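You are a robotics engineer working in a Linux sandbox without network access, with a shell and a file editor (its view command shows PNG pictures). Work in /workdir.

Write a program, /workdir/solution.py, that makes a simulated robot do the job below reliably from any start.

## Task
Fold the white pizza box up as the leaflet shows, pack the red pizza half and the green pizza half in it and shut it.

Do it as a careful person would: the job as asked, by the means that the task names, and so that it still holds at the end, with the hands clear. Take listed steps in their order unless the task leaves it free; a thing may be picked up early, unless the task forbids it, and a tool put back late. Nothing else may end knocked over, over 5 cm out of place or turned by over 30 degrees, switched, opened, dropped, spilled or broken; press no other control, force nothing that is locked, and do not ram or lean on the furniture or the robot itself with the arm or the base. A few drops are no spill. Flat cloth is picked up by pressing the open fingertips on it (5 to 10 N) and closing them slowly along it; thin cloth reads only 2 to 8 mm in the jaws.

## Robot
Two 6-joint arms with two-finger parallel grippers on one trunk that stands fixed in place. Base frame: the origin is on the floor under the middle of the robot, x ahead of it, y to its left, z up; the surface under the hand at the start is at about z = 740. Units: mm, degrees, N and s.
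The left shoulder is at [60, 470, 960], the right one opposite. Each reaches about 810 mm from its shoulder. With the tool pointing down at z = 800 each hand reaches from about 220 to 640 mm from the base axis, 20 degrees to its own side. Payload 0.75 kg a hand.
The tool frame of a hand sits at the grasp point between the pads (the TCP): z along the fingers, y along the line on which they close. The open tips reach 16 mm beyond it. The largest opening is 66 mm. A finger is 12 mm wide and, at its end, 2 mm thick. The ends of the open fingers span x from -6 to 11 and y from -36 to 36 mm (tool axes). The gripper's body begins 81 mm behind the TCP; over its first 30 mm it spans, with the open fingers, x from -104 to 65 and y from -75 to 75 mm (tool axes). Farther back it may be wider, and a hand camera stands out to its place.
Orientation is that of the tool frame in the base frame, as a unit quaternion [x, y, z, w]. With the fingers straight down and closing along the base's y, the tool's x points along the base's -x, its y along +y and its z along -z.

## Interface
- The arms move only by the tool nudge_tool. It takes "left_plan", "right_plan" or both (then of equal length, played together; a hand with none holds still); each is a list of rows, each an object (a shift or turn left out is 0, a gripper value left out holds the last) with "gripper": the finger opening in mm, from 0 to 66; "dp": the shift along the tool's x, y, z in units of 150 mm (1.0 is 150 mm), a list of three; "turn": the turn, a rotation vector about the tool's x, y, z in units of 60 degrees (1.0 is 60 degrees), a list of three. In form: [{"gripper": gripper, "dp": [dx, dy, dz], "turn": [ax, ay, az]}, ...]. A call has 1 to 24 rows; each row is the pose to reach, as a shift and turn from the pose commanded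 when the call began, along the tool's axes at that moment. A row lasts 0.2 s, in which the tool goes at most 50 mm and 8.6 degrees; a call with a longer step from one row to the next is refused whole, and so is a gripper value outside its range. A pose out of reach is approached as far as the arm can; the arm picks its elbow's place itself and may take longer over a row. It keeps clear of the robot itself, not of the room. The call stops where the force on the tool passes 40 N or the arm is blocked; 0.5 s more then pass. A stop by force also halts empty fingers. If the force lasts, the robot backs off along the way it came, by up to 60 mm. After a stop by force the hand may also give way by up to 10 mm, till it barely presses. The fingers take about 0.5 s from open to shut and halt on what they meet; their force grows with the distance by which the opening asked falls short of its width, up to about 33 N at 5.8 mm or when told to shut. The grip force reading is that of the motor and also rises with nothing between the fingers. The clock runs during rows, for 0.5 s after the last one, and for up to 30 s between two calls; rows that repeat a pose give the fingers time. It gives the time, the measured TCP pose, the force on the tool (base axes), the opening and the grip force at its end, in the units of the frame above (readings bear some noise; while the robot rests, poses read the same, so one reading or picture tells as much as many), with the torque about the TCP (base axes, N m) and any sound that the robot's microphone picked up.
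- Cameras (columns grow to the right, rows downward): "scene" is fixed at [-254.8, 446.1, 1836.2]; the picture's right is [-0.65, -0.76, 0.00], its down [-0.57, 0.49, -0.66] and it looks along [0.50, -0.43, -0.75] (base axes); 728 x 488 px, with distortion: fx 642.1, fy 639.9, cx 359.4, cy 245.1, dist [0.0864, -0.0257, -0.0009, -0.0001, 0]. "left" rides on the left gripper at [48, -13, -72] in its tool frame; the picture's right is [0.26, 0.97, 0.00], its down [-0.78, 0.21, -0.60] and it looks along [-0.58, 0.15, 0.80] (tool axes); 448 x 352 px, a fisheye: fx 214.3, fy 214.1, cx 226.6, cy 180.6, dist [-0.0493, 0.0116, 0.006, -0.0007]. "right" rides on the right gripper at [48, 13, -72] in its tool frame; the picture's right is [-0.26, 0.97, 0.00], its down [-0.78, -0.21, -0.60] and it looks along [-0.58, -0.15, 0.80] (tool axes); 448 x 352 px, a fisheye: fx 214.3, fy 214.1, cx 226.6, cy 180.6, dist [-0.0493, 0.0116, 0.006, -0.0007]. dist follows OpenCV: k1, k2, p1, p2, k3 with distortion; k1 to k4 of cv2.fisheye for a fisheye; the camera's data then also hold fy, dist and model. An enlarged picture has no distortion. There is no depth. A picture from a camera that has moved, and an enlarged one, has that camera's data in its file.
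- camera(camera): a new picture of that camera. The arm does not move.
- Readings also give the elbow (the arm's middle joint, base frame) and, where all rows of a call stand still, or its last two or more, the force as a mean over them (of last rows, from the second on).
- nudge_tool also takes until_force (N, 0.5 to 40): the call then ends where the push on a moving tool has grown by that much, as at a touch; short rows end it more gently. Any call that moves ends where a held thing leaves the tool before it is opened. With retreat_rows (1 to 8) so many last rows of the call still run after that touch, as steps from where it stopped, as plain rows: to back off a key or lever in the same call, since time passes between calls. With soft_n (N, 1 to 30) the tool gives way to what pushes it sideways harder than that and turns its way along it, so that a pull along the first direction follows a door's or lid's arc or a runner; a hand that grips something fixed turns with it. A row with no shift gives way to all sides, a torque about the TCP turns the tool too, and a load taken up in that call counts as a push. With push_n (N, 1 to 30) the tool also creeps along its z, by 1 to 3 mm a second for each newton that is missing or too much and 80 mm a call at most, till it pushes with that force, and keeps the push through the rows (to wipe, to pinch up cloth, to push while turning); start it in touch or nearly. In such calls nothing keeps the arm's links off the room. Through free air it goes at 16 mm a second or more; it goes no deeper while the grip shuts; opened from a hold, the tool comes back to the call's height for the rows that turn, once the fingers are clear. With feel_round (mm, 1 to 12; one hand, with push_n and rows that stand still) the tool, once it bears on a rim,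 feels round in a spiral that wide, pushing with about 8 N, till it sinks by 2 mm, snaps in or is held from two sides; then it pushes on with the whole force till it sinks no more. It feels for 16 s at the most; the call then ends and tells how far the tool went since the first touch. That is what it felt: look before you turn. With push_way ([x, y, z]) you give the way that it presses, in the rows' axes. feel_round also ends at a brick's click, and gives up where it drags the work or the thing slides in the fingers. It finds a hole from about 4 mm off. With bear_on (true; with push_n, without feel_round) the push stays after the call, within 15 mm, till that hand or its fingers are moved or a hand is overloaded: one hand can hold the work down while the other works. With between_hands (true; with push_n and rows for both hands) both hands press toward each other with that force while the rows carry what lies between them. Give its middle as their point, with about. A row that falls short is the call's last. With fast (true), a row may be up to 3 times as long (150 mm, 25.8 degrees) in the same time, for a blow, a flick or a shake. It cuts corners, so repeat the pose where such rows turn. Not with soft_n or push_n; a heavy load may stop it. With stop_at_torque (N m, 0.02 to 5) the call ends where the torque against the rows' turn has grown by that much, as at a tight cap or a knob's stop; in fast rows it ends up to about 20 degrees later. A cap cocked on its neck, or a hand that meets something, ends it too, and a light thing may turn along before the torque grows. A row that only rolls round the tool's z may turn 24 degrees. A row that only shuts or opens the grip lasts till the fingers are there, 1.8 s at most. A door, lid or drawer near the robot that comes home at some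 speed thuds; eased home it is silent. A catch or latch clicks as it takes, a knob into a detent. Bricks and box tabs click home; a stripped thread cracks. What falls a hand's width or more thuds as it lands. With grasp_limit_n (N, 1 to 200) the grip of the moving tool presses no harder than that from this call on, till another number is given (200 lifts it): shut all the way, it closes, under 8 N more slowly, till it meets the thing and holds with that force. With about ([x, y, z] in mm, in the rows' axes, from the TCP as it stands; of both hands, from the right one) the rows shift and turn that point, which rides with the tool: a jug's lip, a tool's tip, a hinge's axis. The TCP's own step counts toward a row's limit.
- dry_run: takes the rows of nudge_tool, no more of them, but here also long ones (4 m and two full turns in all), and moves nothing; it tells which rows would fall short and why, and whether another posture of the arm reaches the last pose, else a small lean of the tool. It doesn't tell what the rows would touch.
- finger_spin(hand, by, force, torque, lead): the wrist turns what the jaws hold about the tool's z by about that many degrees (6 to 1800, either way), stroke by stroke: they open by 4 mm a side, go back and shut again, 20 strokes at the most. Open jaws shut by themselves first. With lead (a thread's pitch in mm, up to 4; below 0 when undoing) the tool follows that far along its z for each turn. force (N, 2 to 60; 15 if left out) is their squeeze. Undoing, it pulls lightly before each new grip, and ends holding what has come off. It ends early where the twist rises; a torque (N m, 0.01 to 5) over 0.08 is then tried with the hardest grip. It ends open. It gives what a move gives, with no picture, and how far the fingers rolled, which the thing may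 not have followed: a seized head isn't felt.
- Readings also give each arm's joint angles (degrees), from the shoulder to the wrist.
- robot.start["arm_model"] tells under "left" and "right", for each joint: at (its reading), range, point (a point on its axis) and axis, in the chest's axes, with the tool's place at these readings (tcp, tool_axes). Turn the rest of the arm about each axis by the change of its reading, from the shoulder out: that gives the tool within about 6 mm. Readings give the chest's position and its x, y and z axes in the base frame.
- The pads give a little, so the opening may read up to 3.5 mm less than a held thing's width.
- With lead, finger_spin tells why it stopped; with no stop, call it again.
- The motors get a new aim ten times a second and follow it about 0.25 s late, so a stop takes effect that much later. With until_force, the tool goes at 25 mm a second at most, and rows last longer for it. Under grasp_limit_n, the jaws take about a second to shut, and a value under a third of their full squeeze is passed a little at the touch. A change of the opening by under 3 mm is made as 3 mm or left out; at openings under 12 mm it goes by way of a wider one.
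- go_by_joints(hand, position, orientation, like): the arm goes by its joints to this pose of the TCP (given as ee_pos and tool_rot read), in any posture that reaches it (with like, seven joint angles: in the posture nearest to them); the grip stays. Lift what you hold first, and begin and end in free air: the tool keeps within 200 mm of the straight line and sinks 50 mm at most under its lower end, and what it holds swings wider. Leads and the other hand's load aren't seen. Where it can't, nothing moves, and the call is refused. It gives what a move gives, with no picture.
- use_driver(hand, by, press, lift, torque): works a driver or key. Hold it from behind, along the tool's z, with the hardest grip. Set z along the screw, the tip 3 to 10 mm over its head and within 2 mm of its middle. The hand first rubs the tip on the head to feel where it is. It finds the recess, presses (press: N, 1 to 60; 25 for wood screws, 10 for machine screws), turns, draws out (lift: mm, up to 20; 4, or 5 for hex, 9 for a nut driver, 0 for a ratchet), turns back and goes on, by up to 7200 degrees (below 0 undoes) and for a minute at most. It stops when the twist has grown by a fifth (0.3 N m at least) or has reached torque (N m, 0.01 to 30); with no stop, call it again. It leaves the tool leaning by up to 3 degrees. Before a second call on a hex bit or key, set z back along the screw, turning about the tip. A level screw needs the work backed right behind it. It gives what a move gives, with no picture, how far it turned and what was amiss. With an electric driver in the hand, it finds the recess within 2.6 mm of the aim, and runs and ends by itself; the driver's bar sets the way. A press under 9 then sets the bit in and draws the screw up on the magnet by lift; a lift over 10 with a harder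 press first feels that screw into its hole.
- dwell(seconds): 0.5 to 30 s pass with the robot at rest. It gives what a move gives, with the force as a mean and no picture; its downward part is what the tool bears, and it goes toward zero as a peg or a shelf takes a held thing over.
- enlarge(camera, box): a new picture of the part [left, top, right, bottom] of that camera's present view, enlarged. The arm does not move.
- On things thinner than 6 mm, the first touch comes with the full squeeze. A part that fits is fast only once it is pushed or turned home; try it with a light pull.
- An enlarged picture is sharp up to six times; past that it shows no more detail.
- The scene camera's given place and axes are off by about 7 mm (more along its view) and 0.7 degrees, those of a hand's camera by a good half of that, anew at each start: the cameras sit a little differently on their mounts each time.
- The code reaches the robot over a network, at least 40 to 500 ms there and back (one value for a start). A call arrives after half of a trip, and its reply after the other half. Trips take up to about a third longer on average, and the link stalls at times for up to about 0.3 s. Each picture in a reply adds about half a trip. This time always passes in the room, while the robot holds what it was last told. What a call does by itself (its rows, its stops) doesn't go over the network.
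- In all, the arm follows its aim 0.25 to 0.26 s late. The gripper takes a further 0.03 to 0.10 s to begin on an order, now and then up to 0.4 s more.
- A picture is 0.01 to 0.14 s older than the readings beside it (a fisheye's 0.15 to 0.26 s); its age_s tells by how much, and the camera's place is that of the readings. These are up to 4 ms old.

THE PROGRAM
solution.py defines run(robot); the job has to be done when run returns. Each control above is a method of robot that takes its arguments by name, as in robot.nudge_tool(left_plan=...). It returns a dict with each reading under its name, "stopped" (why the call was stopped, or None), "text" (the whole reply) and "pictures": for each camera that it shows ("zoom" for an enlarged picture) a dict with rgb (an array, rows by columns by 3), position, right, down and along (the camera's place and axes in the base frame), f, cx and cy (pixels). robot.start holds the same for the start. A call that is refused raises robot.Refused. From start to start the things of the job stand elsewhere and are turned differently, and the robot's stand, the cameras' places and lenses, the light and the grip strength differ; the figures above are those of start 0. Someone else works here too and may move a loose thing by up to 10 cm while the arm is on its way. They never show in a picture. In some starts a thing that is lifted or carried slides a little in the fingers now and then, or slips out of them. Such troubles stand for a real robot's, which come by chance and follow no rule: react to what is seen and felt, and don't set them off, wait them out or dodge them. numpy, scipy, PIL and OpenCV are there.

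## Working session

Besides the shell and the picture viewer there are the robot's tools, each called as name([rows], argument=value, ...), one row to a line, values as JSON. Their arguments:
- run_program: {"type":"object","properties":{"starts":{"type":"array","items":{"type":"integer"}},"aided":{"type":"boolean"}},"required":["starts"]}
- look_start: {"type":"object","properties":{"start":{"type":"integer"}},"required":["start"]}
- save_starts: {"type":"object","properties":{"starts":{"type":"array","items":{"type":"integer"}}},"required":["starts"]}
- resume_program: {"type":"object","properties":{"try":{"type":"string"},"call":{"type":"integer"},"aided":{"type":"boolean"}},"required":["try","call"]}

Start 0 reads:
clock: 0.0
left_ee_pos: [365.4, 203.0, 1011.4]
left_tool_rot: [0.0, 1.0, 0.008, -0.009]
left_force: [-0.2, -0.1, 0.4]
left_torque: [0.01, -0.02, 0.01]
left_width: 66.0
left_finger_force: 0.0
left_joint angles: [41.2, 10.4, 0.0, 86.0, 0.0, 85.0, 41.1]
left_elbow: [145.0, 396.1, 1243.9]
right_ee_pos: [333.5, -707.4, 1011.3]
right_tool_rot: [0.001, 1.0, 0.009, -0.01]
right_force: [0.8, -0.6, -0.2]
right_torque: [-0.01, -0.02, 0.02]
right_width: 66.0
right_finger_force: 0.1
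right_joint angles: [-41.0, 2.3, 0.0, 96.7, -0.1, 82.6, -40.8]
right_elbow: [113.8, -517.0, 1256.9]
chest position: [0.0, 0.1, 960.0]
chest axes: [[1.0, 0.0004, 0.0], [-0.0004, 1.0, 0.0], [0.0, 0.0, 1.0]]
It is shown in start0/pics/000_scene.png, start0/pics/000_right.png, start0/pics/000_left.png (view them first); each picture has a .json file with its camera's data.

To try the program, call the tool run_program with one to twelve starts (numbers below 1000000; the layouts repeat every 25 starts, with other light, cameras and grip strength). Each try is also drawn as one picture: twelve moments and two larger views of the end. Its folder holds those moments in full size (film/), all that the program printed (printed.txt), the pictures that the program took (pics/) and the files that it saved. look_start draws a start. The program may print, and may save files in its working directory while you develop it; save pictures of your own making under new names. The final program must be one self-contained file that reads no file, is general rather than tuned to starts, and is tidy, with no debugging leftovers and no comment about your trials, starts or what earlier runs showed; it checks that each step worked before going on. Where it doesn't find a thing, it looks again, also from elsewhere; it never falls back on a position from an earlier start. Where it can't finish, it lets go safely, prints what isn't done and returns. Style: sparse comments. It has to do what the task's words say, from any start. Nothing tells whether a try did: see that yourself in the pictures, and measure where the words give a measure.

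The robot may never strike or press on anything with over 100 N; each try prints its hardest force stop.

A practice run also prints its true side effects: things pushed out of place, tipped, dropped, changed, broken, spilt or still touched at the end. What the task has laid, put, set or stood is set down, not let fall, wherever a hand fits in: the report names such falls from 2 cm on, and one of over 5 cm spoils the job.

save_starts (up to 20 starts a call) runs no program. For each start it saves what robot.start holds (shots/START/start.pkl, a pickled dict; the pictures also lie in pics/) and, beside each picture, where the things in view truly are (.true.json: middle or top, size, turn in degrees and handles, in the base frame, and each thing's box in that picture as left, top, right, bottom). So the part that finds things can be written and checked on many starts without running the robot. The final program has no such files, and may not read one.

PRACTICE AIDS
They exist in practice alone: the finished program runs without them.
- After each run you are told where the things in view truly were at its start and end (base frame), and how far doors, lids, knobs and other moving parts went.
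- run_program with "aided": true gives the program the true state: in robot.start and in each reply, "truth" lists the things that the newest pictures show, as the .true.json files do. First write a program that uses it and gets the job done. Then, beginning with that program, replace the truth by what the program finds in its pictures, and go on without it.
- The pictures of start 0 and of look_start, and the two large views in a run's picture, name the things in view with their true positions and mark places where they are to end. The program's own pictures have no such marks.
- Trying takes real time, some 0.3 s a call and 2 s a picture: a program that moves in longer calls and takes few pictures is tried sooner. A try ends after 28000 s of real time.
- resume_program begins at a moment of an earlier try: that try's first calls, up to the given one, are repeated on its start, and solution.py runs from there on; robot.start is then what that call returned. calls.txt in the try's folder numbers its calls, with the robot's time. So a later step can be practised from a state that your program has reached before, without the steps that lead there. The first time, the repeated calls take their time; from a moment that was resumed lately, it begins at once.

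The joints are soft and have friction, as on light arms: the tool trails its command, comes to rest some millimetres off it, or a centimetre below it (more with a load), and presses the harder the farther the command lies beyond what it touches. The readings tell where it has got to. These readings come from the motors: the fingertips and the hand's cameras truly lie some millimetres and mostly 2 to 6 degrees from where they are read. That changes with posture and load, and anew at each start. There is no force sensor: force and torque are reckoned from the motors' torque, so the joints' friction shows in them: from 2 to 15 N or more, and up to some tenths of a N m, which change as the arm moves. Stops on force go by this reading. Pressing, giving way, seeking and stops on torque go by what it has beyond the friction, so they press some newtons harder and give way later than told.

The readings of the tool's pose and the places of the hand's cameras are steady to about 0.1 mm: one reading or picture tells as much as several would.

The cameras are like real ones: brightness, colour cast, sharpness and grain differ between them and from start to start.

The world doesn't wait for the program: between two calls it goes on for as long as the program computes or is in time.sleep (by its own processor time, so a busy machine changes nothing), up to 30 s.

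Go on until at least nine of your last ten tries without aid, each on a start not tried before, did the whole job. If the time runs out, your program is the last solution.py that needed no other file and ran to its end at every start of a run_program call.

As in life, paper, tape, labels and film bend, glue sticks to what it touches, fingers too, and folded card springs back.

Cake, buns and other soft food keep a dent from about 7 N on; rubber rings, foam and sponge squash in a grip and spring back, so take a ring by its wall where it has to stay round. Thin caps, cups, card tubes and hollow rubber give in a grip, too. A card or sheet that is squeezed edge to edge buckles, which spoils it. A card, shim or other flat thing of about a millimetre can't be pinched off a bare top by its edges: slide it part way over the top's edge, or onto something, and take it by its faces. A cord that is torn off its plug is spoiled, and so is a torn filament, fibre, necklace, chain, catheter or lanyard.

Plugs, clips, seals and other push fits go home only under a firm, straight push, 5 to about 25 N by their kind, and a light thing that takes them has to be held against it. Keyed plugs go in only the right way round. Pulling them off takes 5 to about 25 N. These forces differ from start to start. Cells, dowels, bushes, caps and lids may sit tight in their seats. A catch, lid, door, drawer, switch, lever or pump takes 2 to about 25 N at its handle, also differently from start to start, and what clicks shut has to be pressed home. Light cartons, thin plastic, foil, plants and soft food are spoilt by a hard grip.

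```bash
cd /workdir; ls -laR . | head -50; cat start0/pics/*.json; nproc; free -g; python3 -c "import cv2, numpy, scipy; print(cv2.__version__, numpy.__version__, scipy.__version__)"
```

```text
.:
total 16
drwxr-xr-x  4 agent agent 4096 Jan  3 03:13 .
drwxr-xr-x 22 root  root  4096 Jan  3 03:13 ..
drwxr-xr-x  2 agent agent 4096 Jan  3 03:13 pics
drwxr-xr-x  3 agent agent 4096 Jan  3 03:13 start0

./pics:
total 8
drwxr-xr-x 2 agent agent 4096 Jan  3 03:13 .
drwxr-xr-x 4 agent agent 4096 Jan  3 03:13 ..

./start0:
total 12
drwxr-xr-x 3 agent agent 4096 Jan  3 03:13 .
drwxr-xr-x 4 agent agent 4096 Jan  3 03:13 ..
drwxr-xr-x 2 agent agent 4096 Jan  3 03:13 pics

./start0/pics:
total 964
drwxr-xr-x 2 agent agent   4096 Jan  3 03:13 .
drwxr-xr-x 3 agent agent   4096 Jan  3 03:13 ..
-rw-r--r-- 1 agent agent    271 Jan  1  1970 000_left.json
-rw-r--r-- 1 agent agent 255821 Jan  1  1970 000_left.png
-rw-r--r-- 1 agent agent    272 Jan  1  1970 000_right.json
-rw-r--r-- 1 agent agent 239060 Jan  1  1970 000_right.png
-rw-r--r-- 1 agent agent    278 Jan  1  1970 000_scene.json
-rw-r--r-- 1 agent agent 465512 Jan  1  1970 000_scene.png
{"position": [318.6, 189.6, 1083.7], "right": [-0.2557, 0.9666, 0.0191], "down": [0.7863, 0.1965, 0.5858], "along": [0.5624, 0.1647, -0.8102], "f": 214.3, "cx": 226.6, "cy": 180.6, "fy": 214.1, "dist": [-0.0493, 0.0116, 0.006, -0.0007], "model": "fisheye", "age_s": 0.19}{"position": [287.5, -694.6, 1084.2], "right": [0.2584, 0.966, 0.0108], "down": [0.7871, -0.2169, 0.5776], "along": [0.5602, -0.1408, -0.8163], "f": 214.3, "cx": 226.6, "cy": 180.6, "fy": 214.1, "dist": [-0.0493, 0.0116, 0.006, -0.0007], "model": "fisheye", "age_s": 0.18}{"position": [-254.8, 446.1, 1836.2], "right": [-0.6548, -0.7558, 0.0], "down": [-0.5673, 0.4915, -0.6607], "along":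 [0.4994, -0.4326, -0.7506], "f": 642.1, "cx": 359.4, "cy": 245.1, "fy": 639.9, "dist": [0.0864, -0.0257, -0.0009, -0.0001, 0], "model": "radial", "age_s": 0.106}2
               total        used        free      shared  buff/cache   available
Mem:               3           0           3           0           0           3
Swap:              0           0           0
4.12.0 2.3.5 1.16.1
```

View /workdir/start0/pics/000_scene.png

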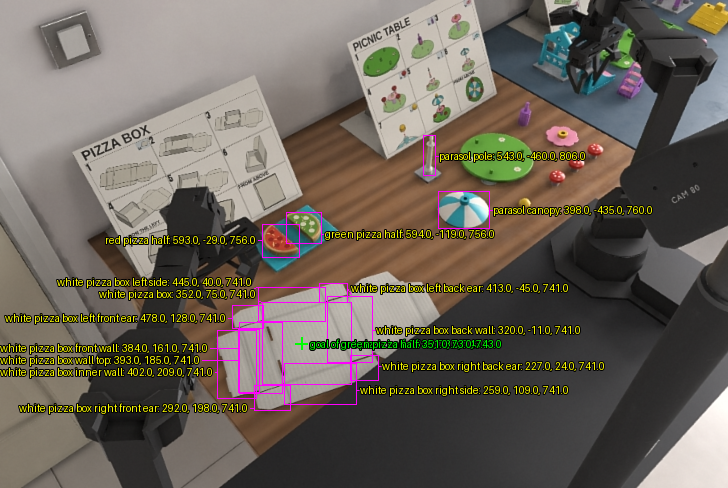

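View /workdir/start0/pics/000_left.png

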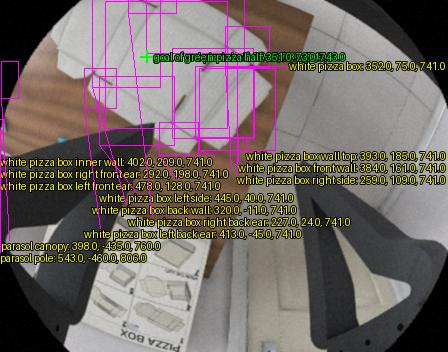

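View /workdir/start0/pics/000_right.png

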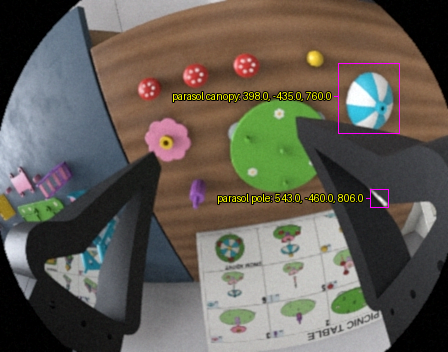

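save_starts(starts=[0,1,2,3,4,5,6,7,8,9,10,11,12,13,14,15,16,17,18,19])

```text
shots/0: start.pkl, pics/000_scene.true.json, pics/000_right.true.json, pics/000_left.true.json
shots/1: start.pkl, pics/000_scene.true.json, pics/000_right.true.json, pics/000_left.true.json
shots/2: start.pkl, pics/000_scene.true.json, pics/000_right.true.json, pics/000_left.true.json
shots/3: start.pkl, pics/000_scene.true.json, pics/000_right.true.json, pics/000_left.true.json
shots/4: start.pkl, pics/000_scene.true.json, pics/000_right.true.json, pics/000_left.true.json
shots/5: start.pkl, pics/000_scene.true.json, pics/000_right.true.json, pics/000_left.true.json
shots/6: start.pkl, pics/000_scene.true.json, pics/000_right.true.json, pics/000_left.true.json
shots/7: start.pkl, pics/000_scene.true.json, pics/000_right.true.json, pics/000_left.true.json
shots/8: start.pkl, pics/000_scene.true.json, pics/000_right.true.json, pics/000_left.true.json
shots/9: start.pkl, pics/000_scene.true.json, pics/000_right.true.json, pics/000_left.true.json
shots/10: start.pkl, pics/000_scene.true.json, pics/000_right.true.json, pics/000_left.true.json
shots/11: start.pkl, pics/000_scene.true.json, pics/000_right.true.json, pics/000_left.true.json
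shots/12: start.pkl, pics/000_scene.true.json, pics/000_right.true.json, pics/000_left.true.json
shots/13: start.pkl, pics/000_scene.true.json, pics/000_right.true.json, pics/000_left.true.json
shots/14: start.pkl, pics/000_scene.true.json, pics/000_right.true.json, pics/000_left.true.json
shots/15: start.pkl, pics/000_scene.true.json, pics/000_right.true.json, pics/000_left.true.json
shots/16: start.pkl, pics/000_scene.true.json, pics/000_right.true.json, pics/000_left.true.json
shots/17: start.pkl, pics/000_scene.true.json, pics/000_right.true.json, pics/000_left.true.json
shots/18: start.pkl, pics/000_scene.true.json, pics/000_right.true.json, pics/000_left.true.json
shots/19: start.pkl, pics/000_scene.true.json, pics/000_right.true.json, pics/000_left.true.json
```

save_starts(starts=[20,21,22,23,24])

```text
shots/20: start.pkl, pics/000_scene.true.json, pics/000_right.true.json, pics/000_left.true.json
shots/21: start.pkl, pics/000_scene.true.json, pics/000_right.true.json, pics/000_left.true.json
shots/22: start.pkl, pics/000_scene.true.json, pics/000_right.true.json, pics/000_left.true.json
shots/23: start.pkl, pics/000_scene.true.json, pics/000_right.true.json, pics/000_left.true.json
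shots/24: start.pkl, pics/000_scene.true.json, pics/000_right.true.json, pics/000_left.true.json
```

```bash
cd /workdir; ls shots/0 shots/0/pics; python3 -c "
import pickle, json
d=pickle.load(open('shots/0/start.pkl','rb'))
for k,v in d.items():
    if k=='pictures':
        for c,p in v.items(): print(c,{a:(b if a!='rgb' else b.shape) for a,b in p.items()})
    else: print(k,':',v)
"; cat shots/0/pics/000_scene.true.json
```

```text
shots/0:
pics
start.pkl

shots/0/pics:
000_left.json
000_left.png
000_left.true.json
000_right.json
000_right.png
000_right.true.json
000_scene.json
000_scene.png
000_scene.true.json
stopped : None
text : clock: 0.0
left_ee_pos: [365.4, 203.0, 1011.4]
left_tool_rot: [0.0, 1.0, 0.008, -0.009]
left_force: [-0.2, -0.1, 0.4]
left_torque: [0.01, -0.02, 0.01]
left_width: 66.0
left_finger_force: 0.0
left_joint angles: [41.2, 10.4, 0.0, 86.0, 0.0, 85.0, 41.1]
left_elbow: [145.0, 396.1, 1243.9]
right_ee_pos: [333.5, -707.4, 1011.3]
right_tool_rot: [0.001, 1.0, 0.009, -0.01]
right_force: [0.8, -0.6, -0.2]
right_torque: [-0.01, -0.02, 0.02]
right_width: 66.0
right_finger_force: 0.1
right_joint angles: [-41.0, 2.3, 0.0, 96.7, -0.1, 82.6, -40.8]
right_elbow: [113.8, -517.0, 1256.9]
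chest position: [0.0, 0.1, 960.0]
chest axes: [[1.0, 0.0004, 0.0], [-0.0004, 1.0, 0.0], [0.0, 0.0, 1.0]]
clock : 0.0
left_ee_pos : [365.4, 203.0, 1011.4]
left_tool_rot : [0.0, 1.0, 0.008, -0.009]
left_force : [-0.2, -0.1, 0.4]
left_torque : [0.01, -0.02, 0.01]
left_width : 66.0
left_finger_force : 0.0
left_joint angles : [41.2, 10.4, 0.0, 86.0, 0.0, 85.0, 41.1]
left_elbow : [145.0, 396.1, 1243.9]
right_ee_pos : [333.5, -707.4, 1011.3]
right_tool_rot : [0.001, 1.0, 0.009, -0.01]
right_force : [0.8, -0.6, -0.2]
right_torque : [-0.01, -0.02, 0.02]
right_width : 66.0
right_finger_force : 0.1
right_joint angles : [-41.0, 2.3, 0.0, 96.7, -0.1, 82.6, -40.8]
right_elbow : [113.8, -517.0, 1256.9]
chest position : [0.0, 0.1, 960.0]
chest axes : [[1.0, 0.0004, 0.0], [-0.0004, 1.0, 0.0], [0.0, 0.0, 1.0]]
scene {'position': array([-254.8,  446.1, 1836.2]), 'right': array([-0.6548, -0.7558,  0.    ]), 'down': array([-0.5673,  0.4915, -0.6607]), 'along': array([ 0.4994, -0.4326, -0.7506]), 'f': 642.1, 'cx': 359.4, 'cy': 245.1, 'fy': 639.9, 'dist': array([ 0.0864, -0.0257, -0.0009, -0.0001,  0.    ]), 'model': 'radial', 'age_s': 0.106, 'rgb': (488, 728, 3)}
right {'position': array([ 287.5, -694.6, 1084.2]), 'right': array([0.2584, 0.966 , 0.0108]), 'down': array([ 0.7871, -0.2169,  0.5776]), 'along': array([ 0.5602, -0.1408, -0.8163]), 'f': 214.3, 'cx': 226.6, 'cy': 180.6, 'fy': 214.1, 'dist': array([-0.0493,  0.0116,  0.006 , -0.0007]), 'model': 'fisheye', 'age_s': 0.18, 'rgb': (352, 448, 3)}
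left {'position': array([ 318.6,  189.6, 1083.7]), 'right': array([-0.2557,  0.9666,  0.0191]), 'down': array([0.7863, 0.1965, 0.5858]), 'along': array([ 0.5624,  0.1647, -0.8102]), 'f': 214.3, 'cx': 226.6, 'cy': 180.6, 'fy': 214.1, 'dist': array([-0.0493,  0.0116,  0.006 , -0.0007]), 'model': 'fisheye', 'age_s': 0.19, 'rgb': (352, 448, 3)}
arm_model : {'left': {'at': [41.16, 10.4, 0.0, 85.98, 0.03, 85.02, 41.08], 'range': [[-175.0, 175.0], [-104.0, 70.0], [0.0, 0.0], [2.0, 178.0], [-175.0, 175.0], [-105.0, 126.0], [-175.0, 175.0]], 'point': [[60.0, 470.0, -48.1], [60.0, 470.0, 0.0], [60.0, 470.0, 0.0], [144.9, 395.8, 284.3], [294.5, 265.0, 262.1], [369.3, 199.6, 250.9], [367.4, 201.2, 146.2]], 'axis': [[0.0, 0.0, -1.0], [0.6582, 0.7529, 0.0], [0.0, 0.0, 0.0], [0.6582, 0.7529, 0.0], [-0.7482, 0.6541, 0.1113], [0.6581, 0.7529, -0.0005], [0.0188, -0.0158, 0.9997]], 'slides': [False, False, False, False, False, False, False], 'tcp': [365.7, 202.7, 51.2], 'tool_axes': [[-0.9998, 0.0004, 0.0181], [0.0007, 0.9999, 0.0158], [-0.0181, 0.0158, -0.9997]]}, 'right': {'at': [-40.96, 2.25, 0.0, 96.69, -0.05, 82.63, -40.85], 'range': [[-175.0, 175.0], [-104.0, 70.0], [0.0, 0.0], [2.0, 178.0], [-175.0, 175.0], [-105.0, 126.0], [-175.0, 175.0]], 'point': [[60.0, -470.0, -48.0], [60.0, -470.0, 0.0], [60.0, -470.0, 0.0], [113.8, -516.7, 297.4], [263.0, -646.3, 266.4], [337.6, -711.0, 250.8], [335.4, -709.2, 146.1]], 'axis': [[0.0, 0.0, 1.0], [0.6556, 0.7552, 0.0], [0.0, 0.0, 0.0], [0.6556, 0.7552, 0.0], [0.746, -0.6476, -0.1553], [0.6554, 0.7552, -0.0009], [-0.0212, 0.0173, -0.9996]], 'slides': [False, False, False, False, False, False, False], 'tcp': [333.5, -707.6, 51.2], 'tool_axes': [[-0.9998, 0.0025, 0.0205], [0.0028, 0.9998, 0.0172], [-0.0204, 0.0173, -0.9996]]}}
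{"time_s": 0.0, "things": [{"name": "white pizza box", "centre": [352.0, 75.0, 741.0], "size": [153.0, 138.0, 3.0], "yaw": 160.0, "tilt": 0, "foot_top_z": [740.0, 743.0], "box": [262, 302, 351, 384]}, {"name": "red pizza half", "centre": [593.0, -29.0, 756.0], "size": [50.0, 99.0, 16.0], "yaw": 91.0, "tilt": 0, "foot_top_z": [748.0, 764.0], "box": [262, 224, 299, 257]}, {"name": "white pizza box inside", "top": [351.0, 73.0, 743.0], "size": [126.0, 101.0], "yaw": 160.0}, {"name": "green pizza half", "centre": [594.0, -119.0, 756.0], "size": [50.0, 99.0, 16.0], "yaw": -89.0, "tilt": 0, "foot_top_z": [748.0, 764.0], "box": [286, 212, 321, 243]}, {"name": "white pizza box wall top", "centre": [393.0, 185.0, 741.0], "moves": "turns", "axis": [0.94, -0.35, 0.0], "pivot": [392.0, 182.0, 741.0], "now": -0.0, "shut_open": [90.0, 0.0], "box": [238, 329, 259, 392]}, {"name": "white pizza box inner wall", "centre": [402.0, 209.0, 741.0], "handles": [[407.0, 222.0, 741.0]], "moves": "turns", "axis": [0.94, -0.35, 0.0], "pivot": [394.0, 188.0, 741.0], "now": 0.0, "shut_open": [90.0, 0.0], "box": [217, 330, 256, 398]}, {"name": "white pizza box front wall", "centre": [384.0, 161.0, 741.0], "moves": "turns", "axis": [0.94, -0.35, 0.0], "pivot": [376.0, 139.0, 741.0], "now": -0.0, "shut_open": [90.0, 0.0], "box": [239, 322, 282, 393]}, {"name": "white pizza box right front ear", "centre": [292.0, 198.0, 741.0], "handles": [[304.0, 217.0, 741.0]], "moves": "turns", "axis": [0.94, -0.35, 0.0], "pivot": [281.0, 171.0, 741.0], "now": -0.0, "shut_open": [90.0, 0.0], "box": [254, 385, 290, 410]}, {"name": "white pizza box right side", "centre": [259.0, 109.0, 741.0], "moves": "turns", "axis": [0.35, 0.94, 0.0], "pivot": [280.0, 101.0, 741.0], "now": -0.0, "shut_open": [90.0, 0.0], "box": [284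, 363, 356, 404]}, {"name": "white pizza box left front ear", "centre": [478.0, 128.0, 741.0], "handles": [[477.0, 152.0, 741.0]], "moves": "turns", "axis": [0.94, -0.35, 0.0], "pivot": [468.0, 101.0, 741.0], "now": -0.0, "shut_open": [90.0, 0.0], "box": [232, 305, 263, 328]}, {"name": "white pizza box left side", "centre": [445.0, 40.0, 741.0], "moves": "turns", "axis": [-0.35, -0.94, 0.0], "pivot": [424.0, 48.0, 741.0], "now": -0.0, "shut_open": [90.0, 0.0], "box": [258, 287, 325, 321]}, {"name": "white pizza box back wall", "centre": [320.0, -11.0, 741.0], "moves": "turns", "axis": [-0.94, 0.35, 0.0], "pivot": [328.0, 10.0, 741.0], "now": -0.0, "shut_open": [90.0, 0.0], "box": [327, 296, 372, 362]}, {"name": "white pizza box right back ear", "centre": [227.0, 24.0, 741.0], "handles": [[225.0, 5.0, 741.0]], "moves": "turns", "axis": [-0.94, 0.35, 0.0], "pivot": [236.0, 48.0, 741.0], "now": 0.0, "shut_open": [90.0, 0.0], "box": [350, 355, 378, 380]}, {"name": "white pizza box left back ear", "centre": [413.0, -45.0, 741.0], "handles": [[398.0, -60.0, 741.0]], "moves": "turns", "axis": [-0.94, 0.35, 0.0], "pivot": [422.0, -22.0, 741.0], "now": 0.0, "shut_open": [90.0, 0.0], "box": [319, 283, 347, 302]}, {"name": "parasol canopy", "centre": [398.0, -435.0, 760.0], "size": [120.0, 120.0, 40.0], "yaw": -90.0, "tilt": 0, "foot_top_z": [740.0, 780.0], "box": [438, 191, 489, 228]}, {"name": "parasol pole", "centre": [543.0, -460.0, 806.0], "size": [22.0, 22.0, 117.0], "yaw": -90.0, "tilt": 0, "foot_top_z": [748.0, 865.0], "box": [423, 135, 435, 175]}]}
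```

```bash
cd /workdir; mkdir -p tmp; python3 -c "
from PIL import Image
import json
ims=[Image.open(f'shots/{i}/pics/000_scene.png') for i in range(25)]
for k in range(3):
    W=Image.new('RGB',(728*3,488*3))
    for j,im in enumerate(ims[k*9:k*9+9]): W.paste(im,(728*(j%3),488*(j//3)))
    W.save(f'tmp/m{k}.png')
im=ims[0].resize((1456*3//2,976*3//2),Image.LANCZOS); im.save('tmp/s0.png')
for i in range(25):
    t=json.load(open(f'shots/{i}/pics/000_scene.true.json'))['things']
    print(i,[(x['name'][:11],x['centre'],x['yaw'],x['size']) for x in t if x['name'] in('white pizza box','red pizza half','green pizza half')])
"
```

```text
0 [('white pizza', [352.0, 75.0, 741.0], 160.0, [153.0, 138.0, 3.0]), ('red pizza h', [593.0, -29.0, 756.0], 91.0, [50.0, 99.0, 16.0]), ('green pizza', [594.0, -119.0, 756.0], -89.0, [50.0, 99.0, 16.0])]
1 [('white pizza', [365.0, 109.0, 741.0], -169.0, [153.0, 138.0, 3.0]), ('red pizza h', [598.0, 112.0, 756.0], 86.0, [50.0, 99.0, 16.0]), ('green pizza', [591.0, 22.0, 756.0], -94.0, [50.0, 99.0, 16.0])]
2 [('white pizza', [411.0, 93.0, 741.0], 173.0, [153.0, 138.0, 3.0]), ('red pizza h', [598.0, -166.0, 756.0], -89.0, [50.0, 99.0, 16.0]), ('green pizza', [597.0, -76.0, 756.0], 91.0, [50.0, 99.0, 16.0])]
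3 [('white pizza', [410.0, -54.0, 741.0], -148.0, [153.0, 138.0, 3.0]), ('red pizza h', [601.0, 150.0, 756.0], 96.0, [50.0, 99.0, 16.0]), ('green pizza', [610.0, 60.0, 756.0], -84.0, [50.0, 99.0, 16.0])]
4 [('white pizza', [381.0, -68.0, 741.0], 173.0, [153.0, 138.0, 3.0]), ('red pizza h', [605.0, 40.0, 756.0], 95.0, [50.0, 99.0, 16.0]), ('green pizza', [613.0, -50.0, 756.0], -85.0, [50.0, 99.0, 16.0])]
5 [('white pizza', [385.0, -11.0, 741.0], -175.0, [153.0, 138.0, 3.0]), ('red pizza h', [587.0, 28.0, 756.0], 97.0, [50.0, 99.0, 16.0]), ('green pizza', [598.0, -61.0, 756.0], -83.0, [50.0, 99.0, 16.0])]
6 [('white pizza', [389.0, -39.0, 741.0], -163.0, [153.0, 138.0, 3.0]), ('red pizza h', [612.0, -187.0, 756.0], -83.0, [50.0, 99.0, 16.0]), ('green pizza', [601.0, -98.0, 756.0], 97.0, [50.0, 99.0, 16.0])]
7 [('white pizza', [391.0, 15.0, 741.0], 175.0, [153.0, 138.0, 3.0]), ('red pizza h', [580.0, -145.0, 756.0], -87.0, [50.0, 99.0, 16.0]), ('green pizza', [576.0, -55.0, 756.0], 93.0, [50.0, 99.0, 16.0])]
8 [('white pizza', [348.0, -19.0, 741.0], -161.0, [153.0, 138.0, 3.0]), ('red pizza h', [603.0, -25.0, 756.0], 90.0, [50.0, 99.0, 16.0]), ('green pizza', [603.0, -115.0, 756.0], -90.0, [50.0, 99.0, 16.0])]
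9 [('white pizza', [383.0, 38.0, 741.0], 174.0, [153.0, 138.0, 3.0]), ('red pizza h', [574.0, 71.0, 756.0], 92.0, [50.0, 99.0, 16.0]), ('green pizza', [576.0, -19.0, 756.0], -88.0, [50.0, 99.0, 16.0])]
10 [('white pizza', [440.0, -41.0, 741.0], -168.0, [153.0, 138.0, 3.0]), ('red pizza h', [654.0, -171.0, 756.0], -86.0, [50.0, 99.0, 16.0]), ('green pizza', [648.0, -81.0, 756.0], 94.0, [50.0, 99.0, 16.0])]
11 [('white pizza', [363.0, 42.0, 741.0], 168.0, [153.0, 138.0, 3.0]), ('red pizza h', [560.0, 48.0, 756.0], 89.0, [50.0, 99.0, 16.0]), ('green pizza', [558.0, -42.0, 756.0], -91.0, [50.0, 99.0, 16.0])]
12 [('white pizza', [371.0, -109.0, 741.0], 179.0, [153.0, 138.0, 3.0]), ('red pizza h', [589.0, 130.0, 756.0], 96.0, [50.0, 99.0, 16.0]), ('green pizza', [597.0, 40.0, 756.0], -84.0, [50.0, 99.0, 16.0])]
13 [('white pizza', [321.0, -16.0, 741.0], 158.0, [153.0, 138.0, 3.0]), ('red pizza h', [575.0, 176.0, 756.0], 86.0, [50.0, 99.0, 16.0]), ('green pizza', [567.0, 86.0, 756.0], -94.0, [50.0, 99.0, 16.0])]
14 [('white pizza', [354.0, 6.0, 741.0], 165.0, [153.0, 138.0, 3.0]), ('red pizza h', [565.0, 114.0, 756.0], 90.0, [50.0, 99.0, 16.0]), ('green pizza', [565.0, 24.0, 756.0], -90.0, [50.0, 99.0, 16.0])]
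15 [('white pizza', [343.0, 12.0, 741.0], 167.0, [153.0, 138.0, 3.0]), ('red pizza h', [564.0, 89.0, 756.0], 81.0, [50.0, 99.0, 16.0]), ('green pizza', [550.0, 0.0, 756.0], -99.0, [50.0, 99.0, 16.0])]
16 [('white pizza', [335.0, 128.0, 741.0], -171.0, [153.0, 138.0, 3.0]), ('red pizza h', [557.0, 82.0, 756.0], 89.0, [50.0, 99.0, 16.0]), ('green pizza', [555.0, -8.0, 756.0], -91.0, [50.0, 99.0, 16.0])]
17 [('white pizza', [319.0, -1.0, 741.0], -173.0, [153.0, 138.0, 3.0]), ('red pizza h', [545.0, 131.0, 756.0], 94.0, [50.0, 99.0, 16.0]), ('green pizza', [551.0, 41.0, 756.0], -86.0, [50.0, 99.0, 16.0])]
18 [('white pizza', [388.0, -102.0, 741.0], 180.0, [153.0, 138.0, 3.0]), ('red pizza h', [586.0, 114.0, 756.0], 88.0, [50.0, 99.0, 16.0]), ('green pizza', [582.0, 24.0, 756.0], -92.0, [50.0, 99.0, 16.0])]
19 [('white pizza', [299.0, 118.0, 741.0], -170.0, [153.0, 138.0, 3.0]), ('red pizza h', [545.0, 37.0, 756.0], 78.0, [50.0, 99.0, 16.0]), ('green pizza', [526.0, -51.0, 756.0], -102.0, [50.0, 99.0, 16.0])]
20 [('white pizza', [368.0, 154.0, 741.0], 151.0, [153.0, 138.0, 3.0]), ('red pizza h', [546.0, 43.0, 756.0], 89.0, [50.0, 99.0, 16.0]), ('green pizza', [543.0, -47.0, 756.0], -91.0, [50.0, 99.0, 16.0])]
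21 [('white pizza', [352.0, -20.0, 741.0], -176.0, [153.0, 138.0, 3.0]), ('red pizza h', [608.0, 154.0, 756.0], 92.0, [50.0, 99.0, 16.0]), ('green pizza', [611.0, 64.0, 756.0], -88.0, [50.0, 99.0, 16.0])]
22 [('white pizza', [336.0, 144.0, 741.0], 156.0, [153.0, 138.0, 3.0]), ('red pizza h', [543.0, 122.0, 756.0], 100.0, [50.0, 99.0, 16.0]), ('green pizza', [558.0, 33.0, 756.0], -80.0, [50.0, 99.0, 16.0])]
23 [('white pizza', [346.0, -88.0, 741.0], -173.0, [153.0, 138.0, 3.0]), ('red pizza h', [593.0, 67.0, 756.0], 88.0, [50.0, 99.0, 16.0]), ('green pizza', [590.0, -23.0, 756.0], -92.0, [50.0, 99.0, 16.0])]
24 [('white pizza', [384.0, 98.0, 741.0], 171.0, [153.0, 138.0, 3.0]), ('red pizza h', [582.0, 103.0, 756.0], 91.0, [50.0, 99.0, 16.0]), ('green pizza', [584.0, 13.0, 756.0], -89.0, [50.0, 99.0, 16.0])]
```

View /workdir/tmp/s0.png

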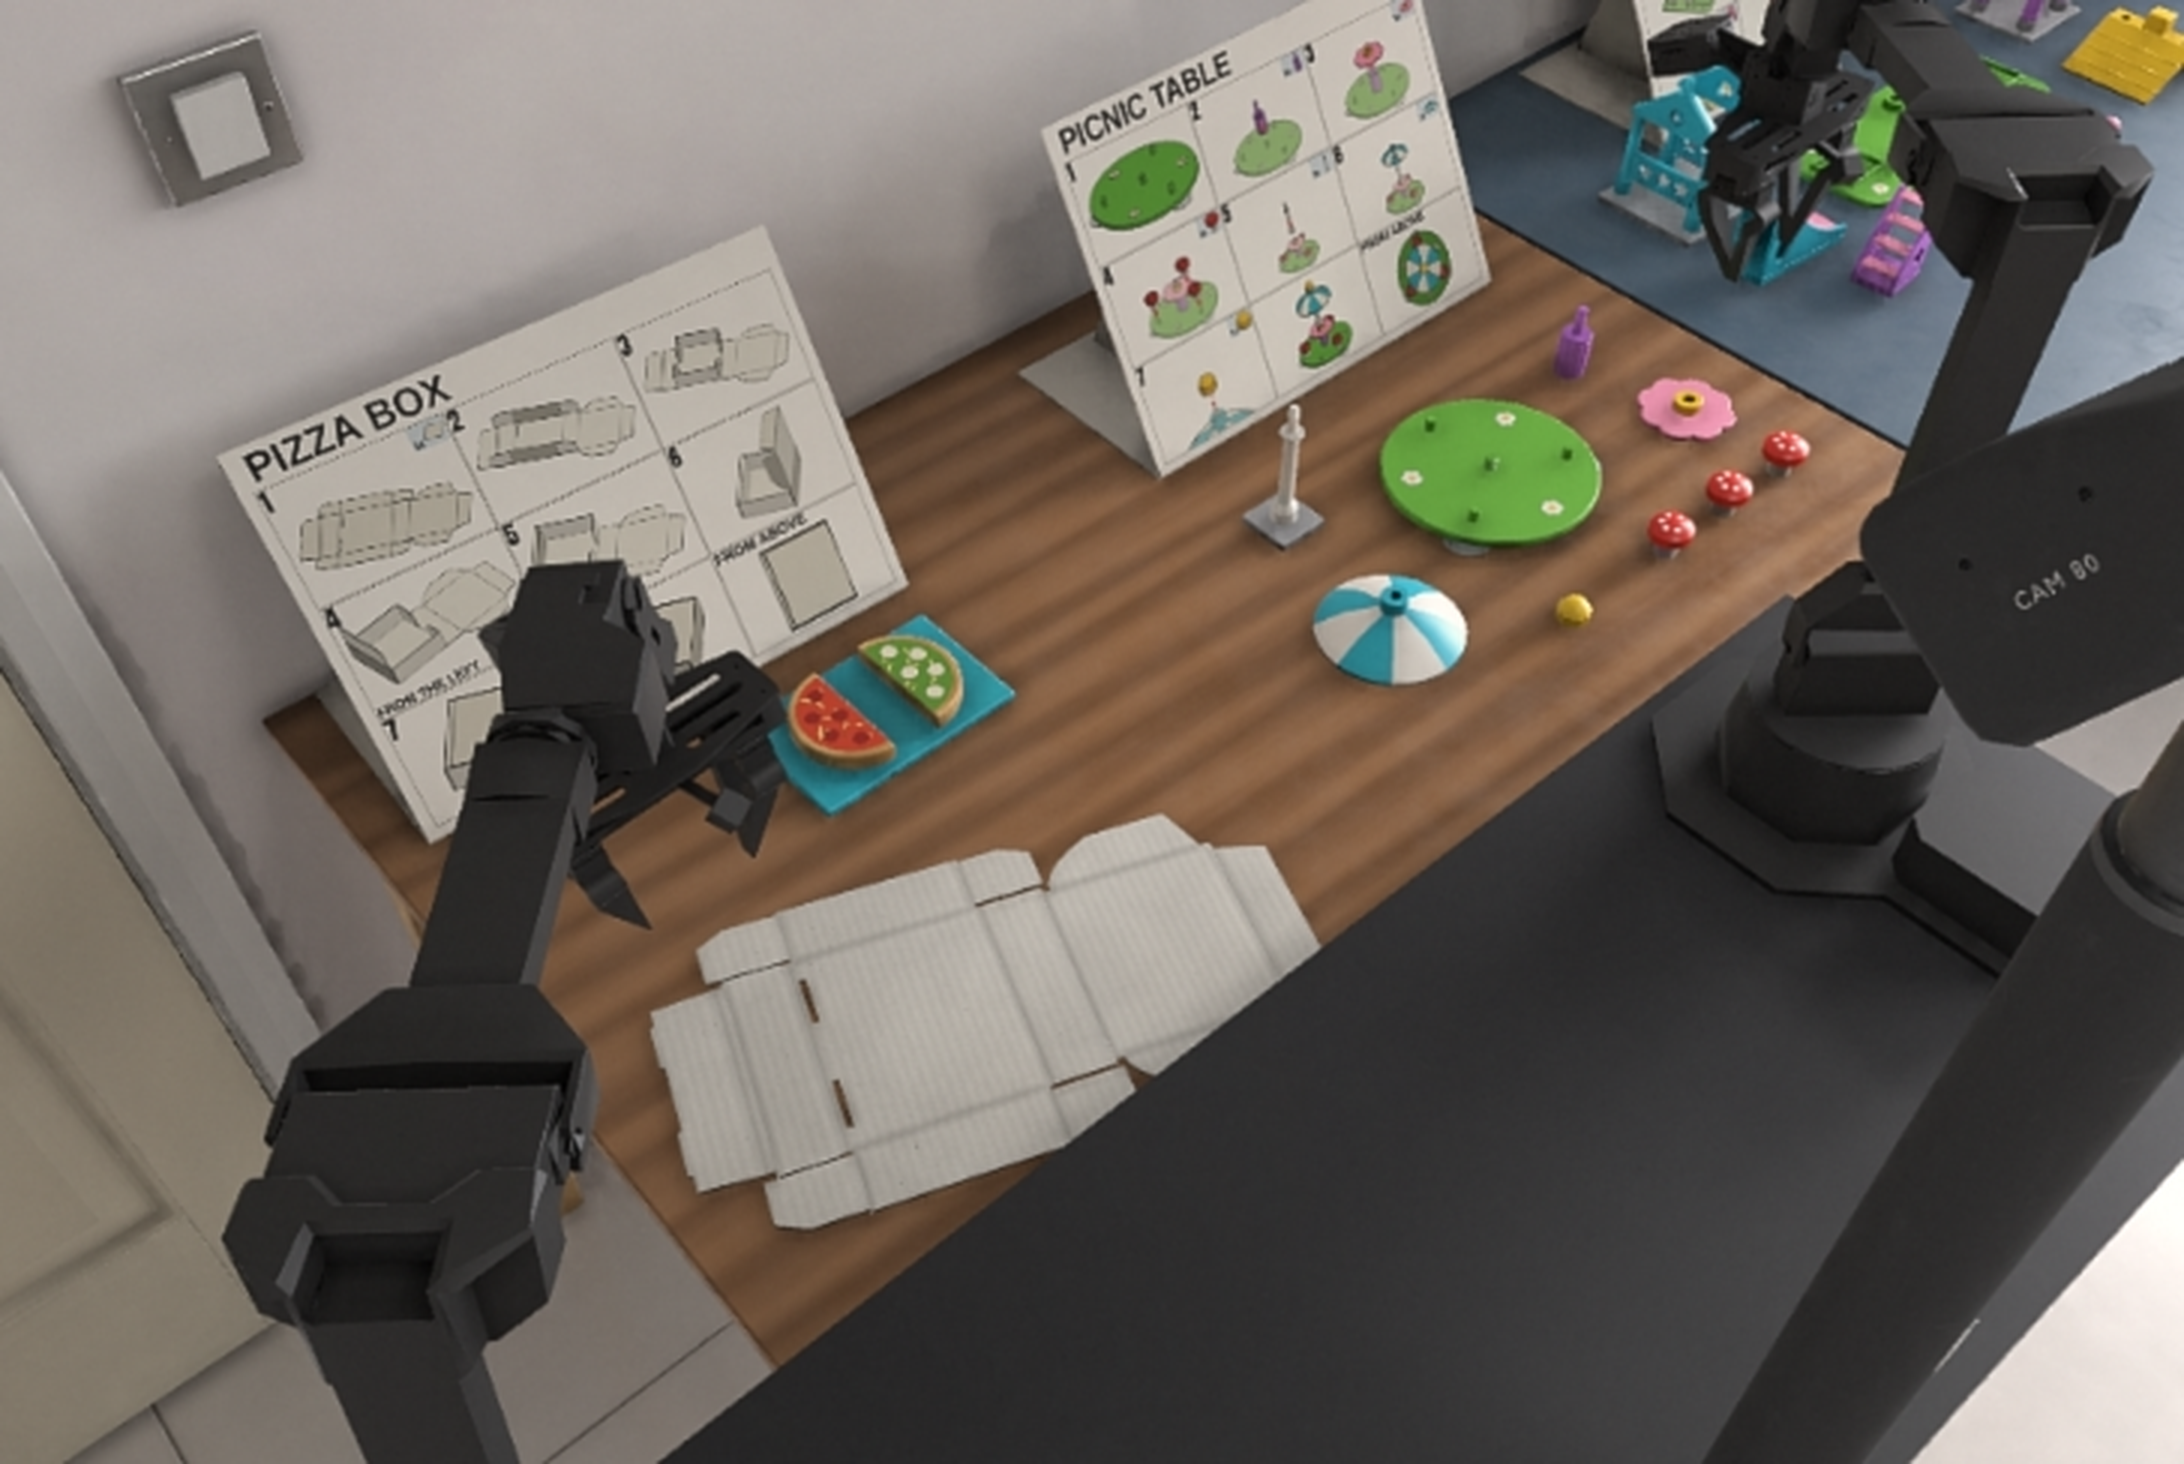

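View /workdir/tmp/m0.png

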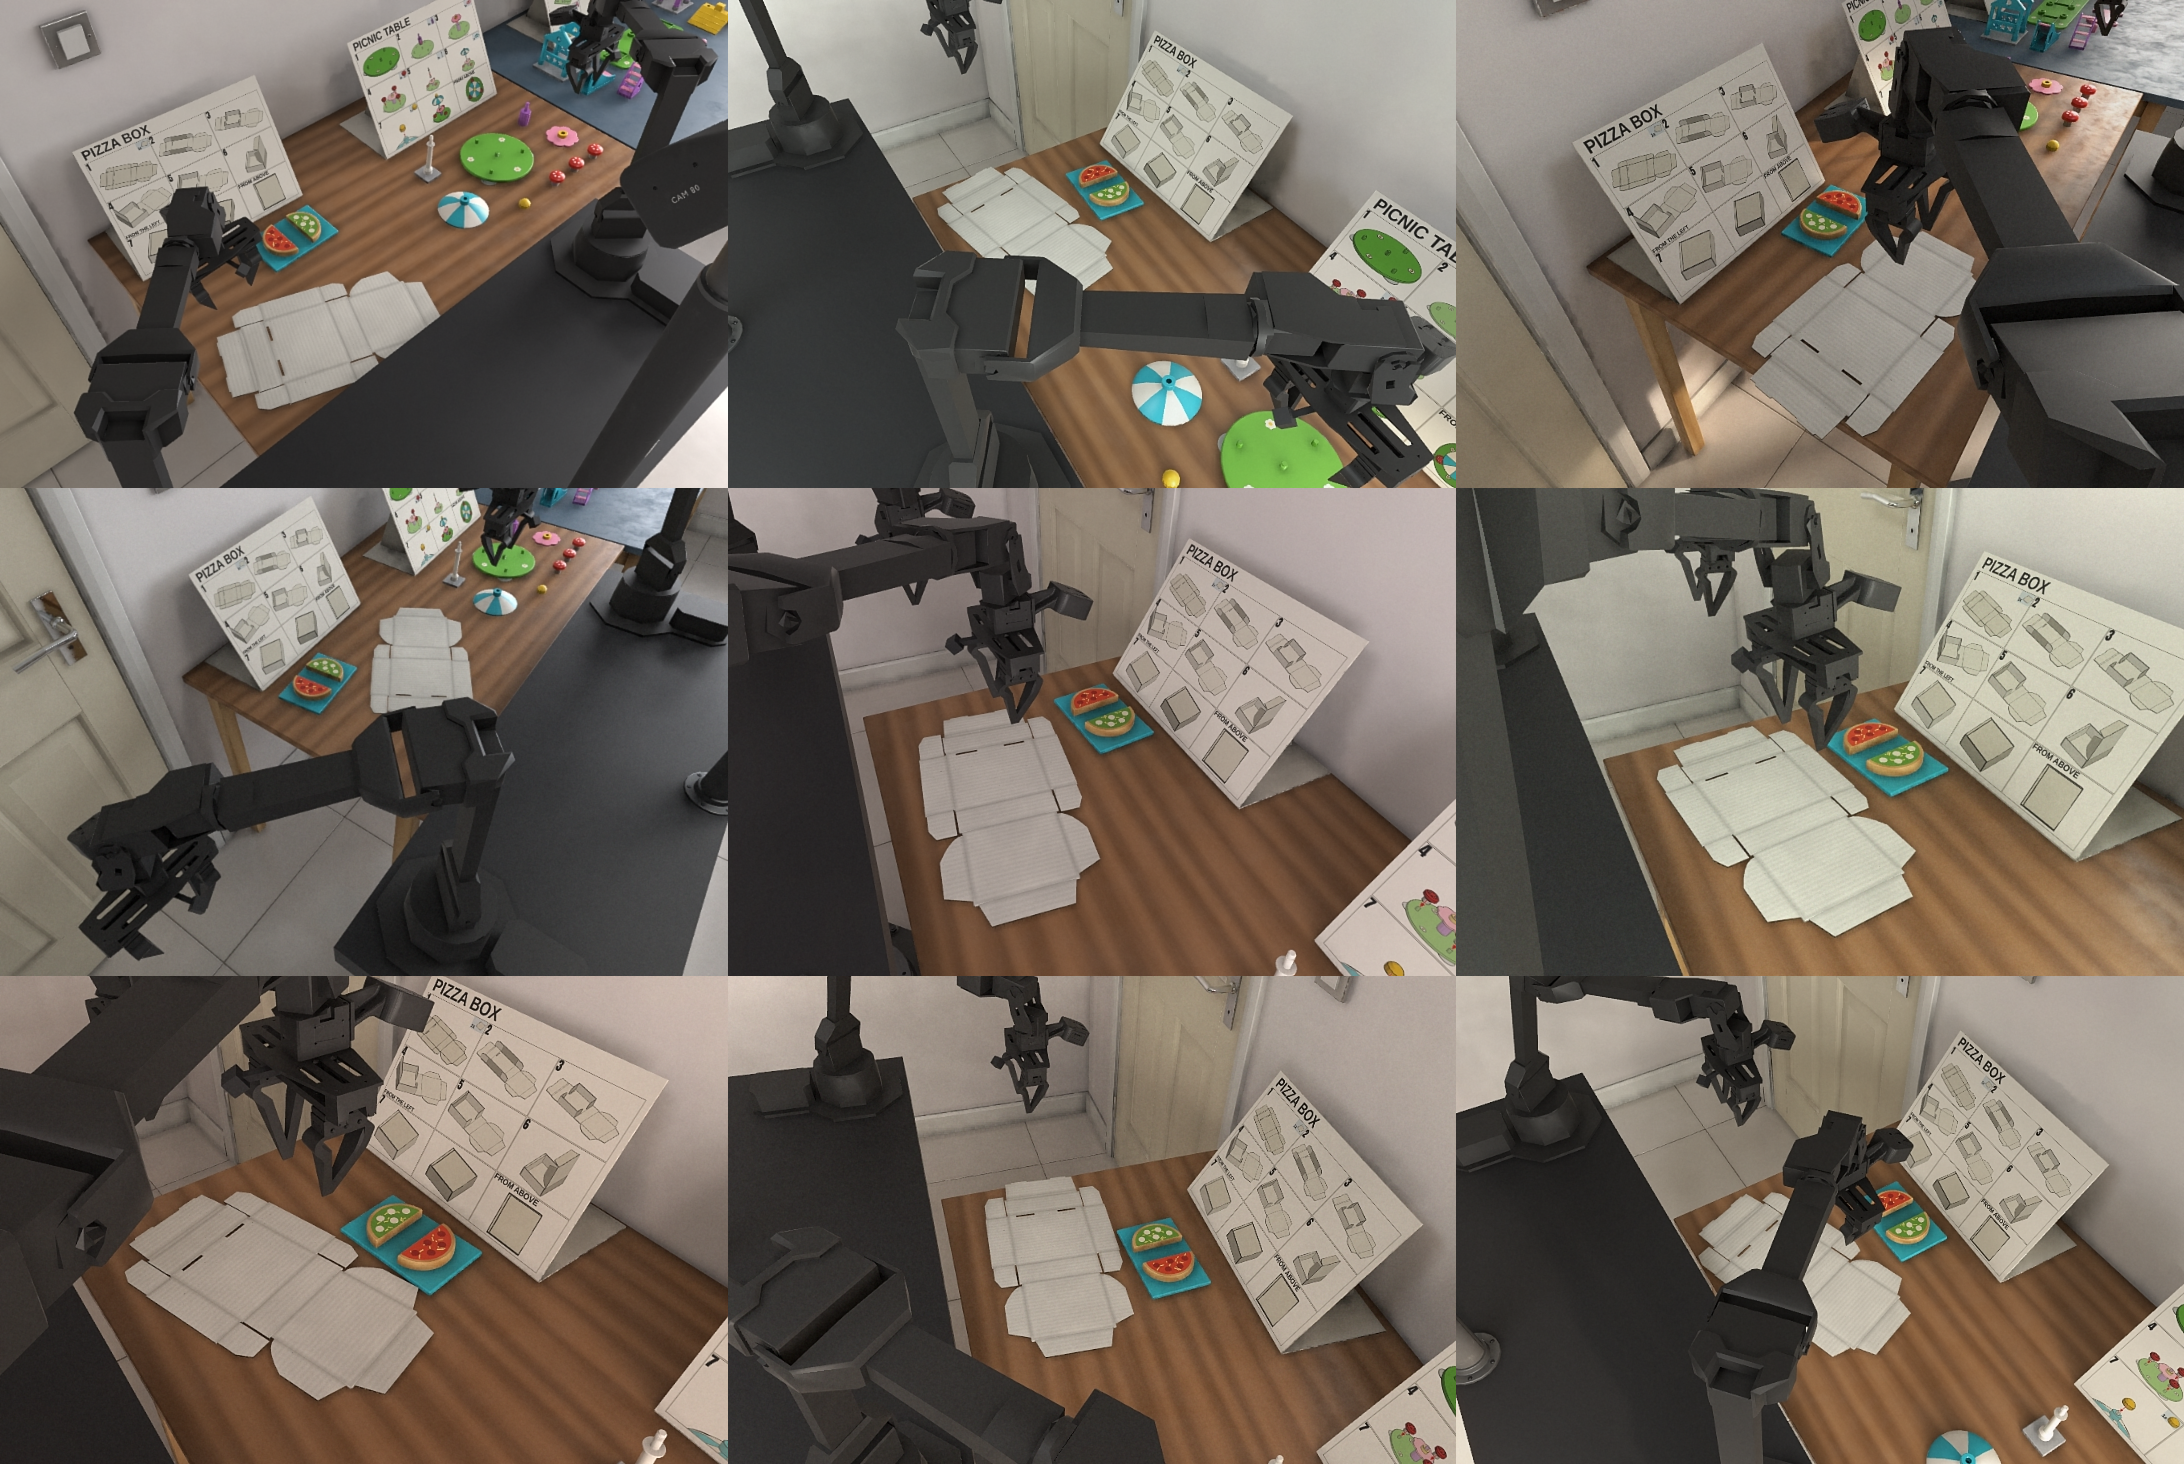

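```bash
cd /workdir; cat > solution.py <<'EOF'
import json
def run(robot):
    print(json.dumps(robot.start.get('truth'), default=str)[:6000])
    print([m for m in dir(robot) if not m.startswith('_')])
    for box in ([430,60,728,380],[490,90,620,200],[580,110,728,250],[450,140,600,260],[560,200,700,320],[430,190,600,330],[190,230,480,460],[190,230,340,350],[280,320,470,460],[360,220,500,320]):
        r = robot.enlarge(camera='scene', box=box)
        print(r['text'])
        print({k:(v if k!='rgb' else v.shape) for k,v in r['pictures']['zoom'].items()})
EOF
```

```text
(no output)
```

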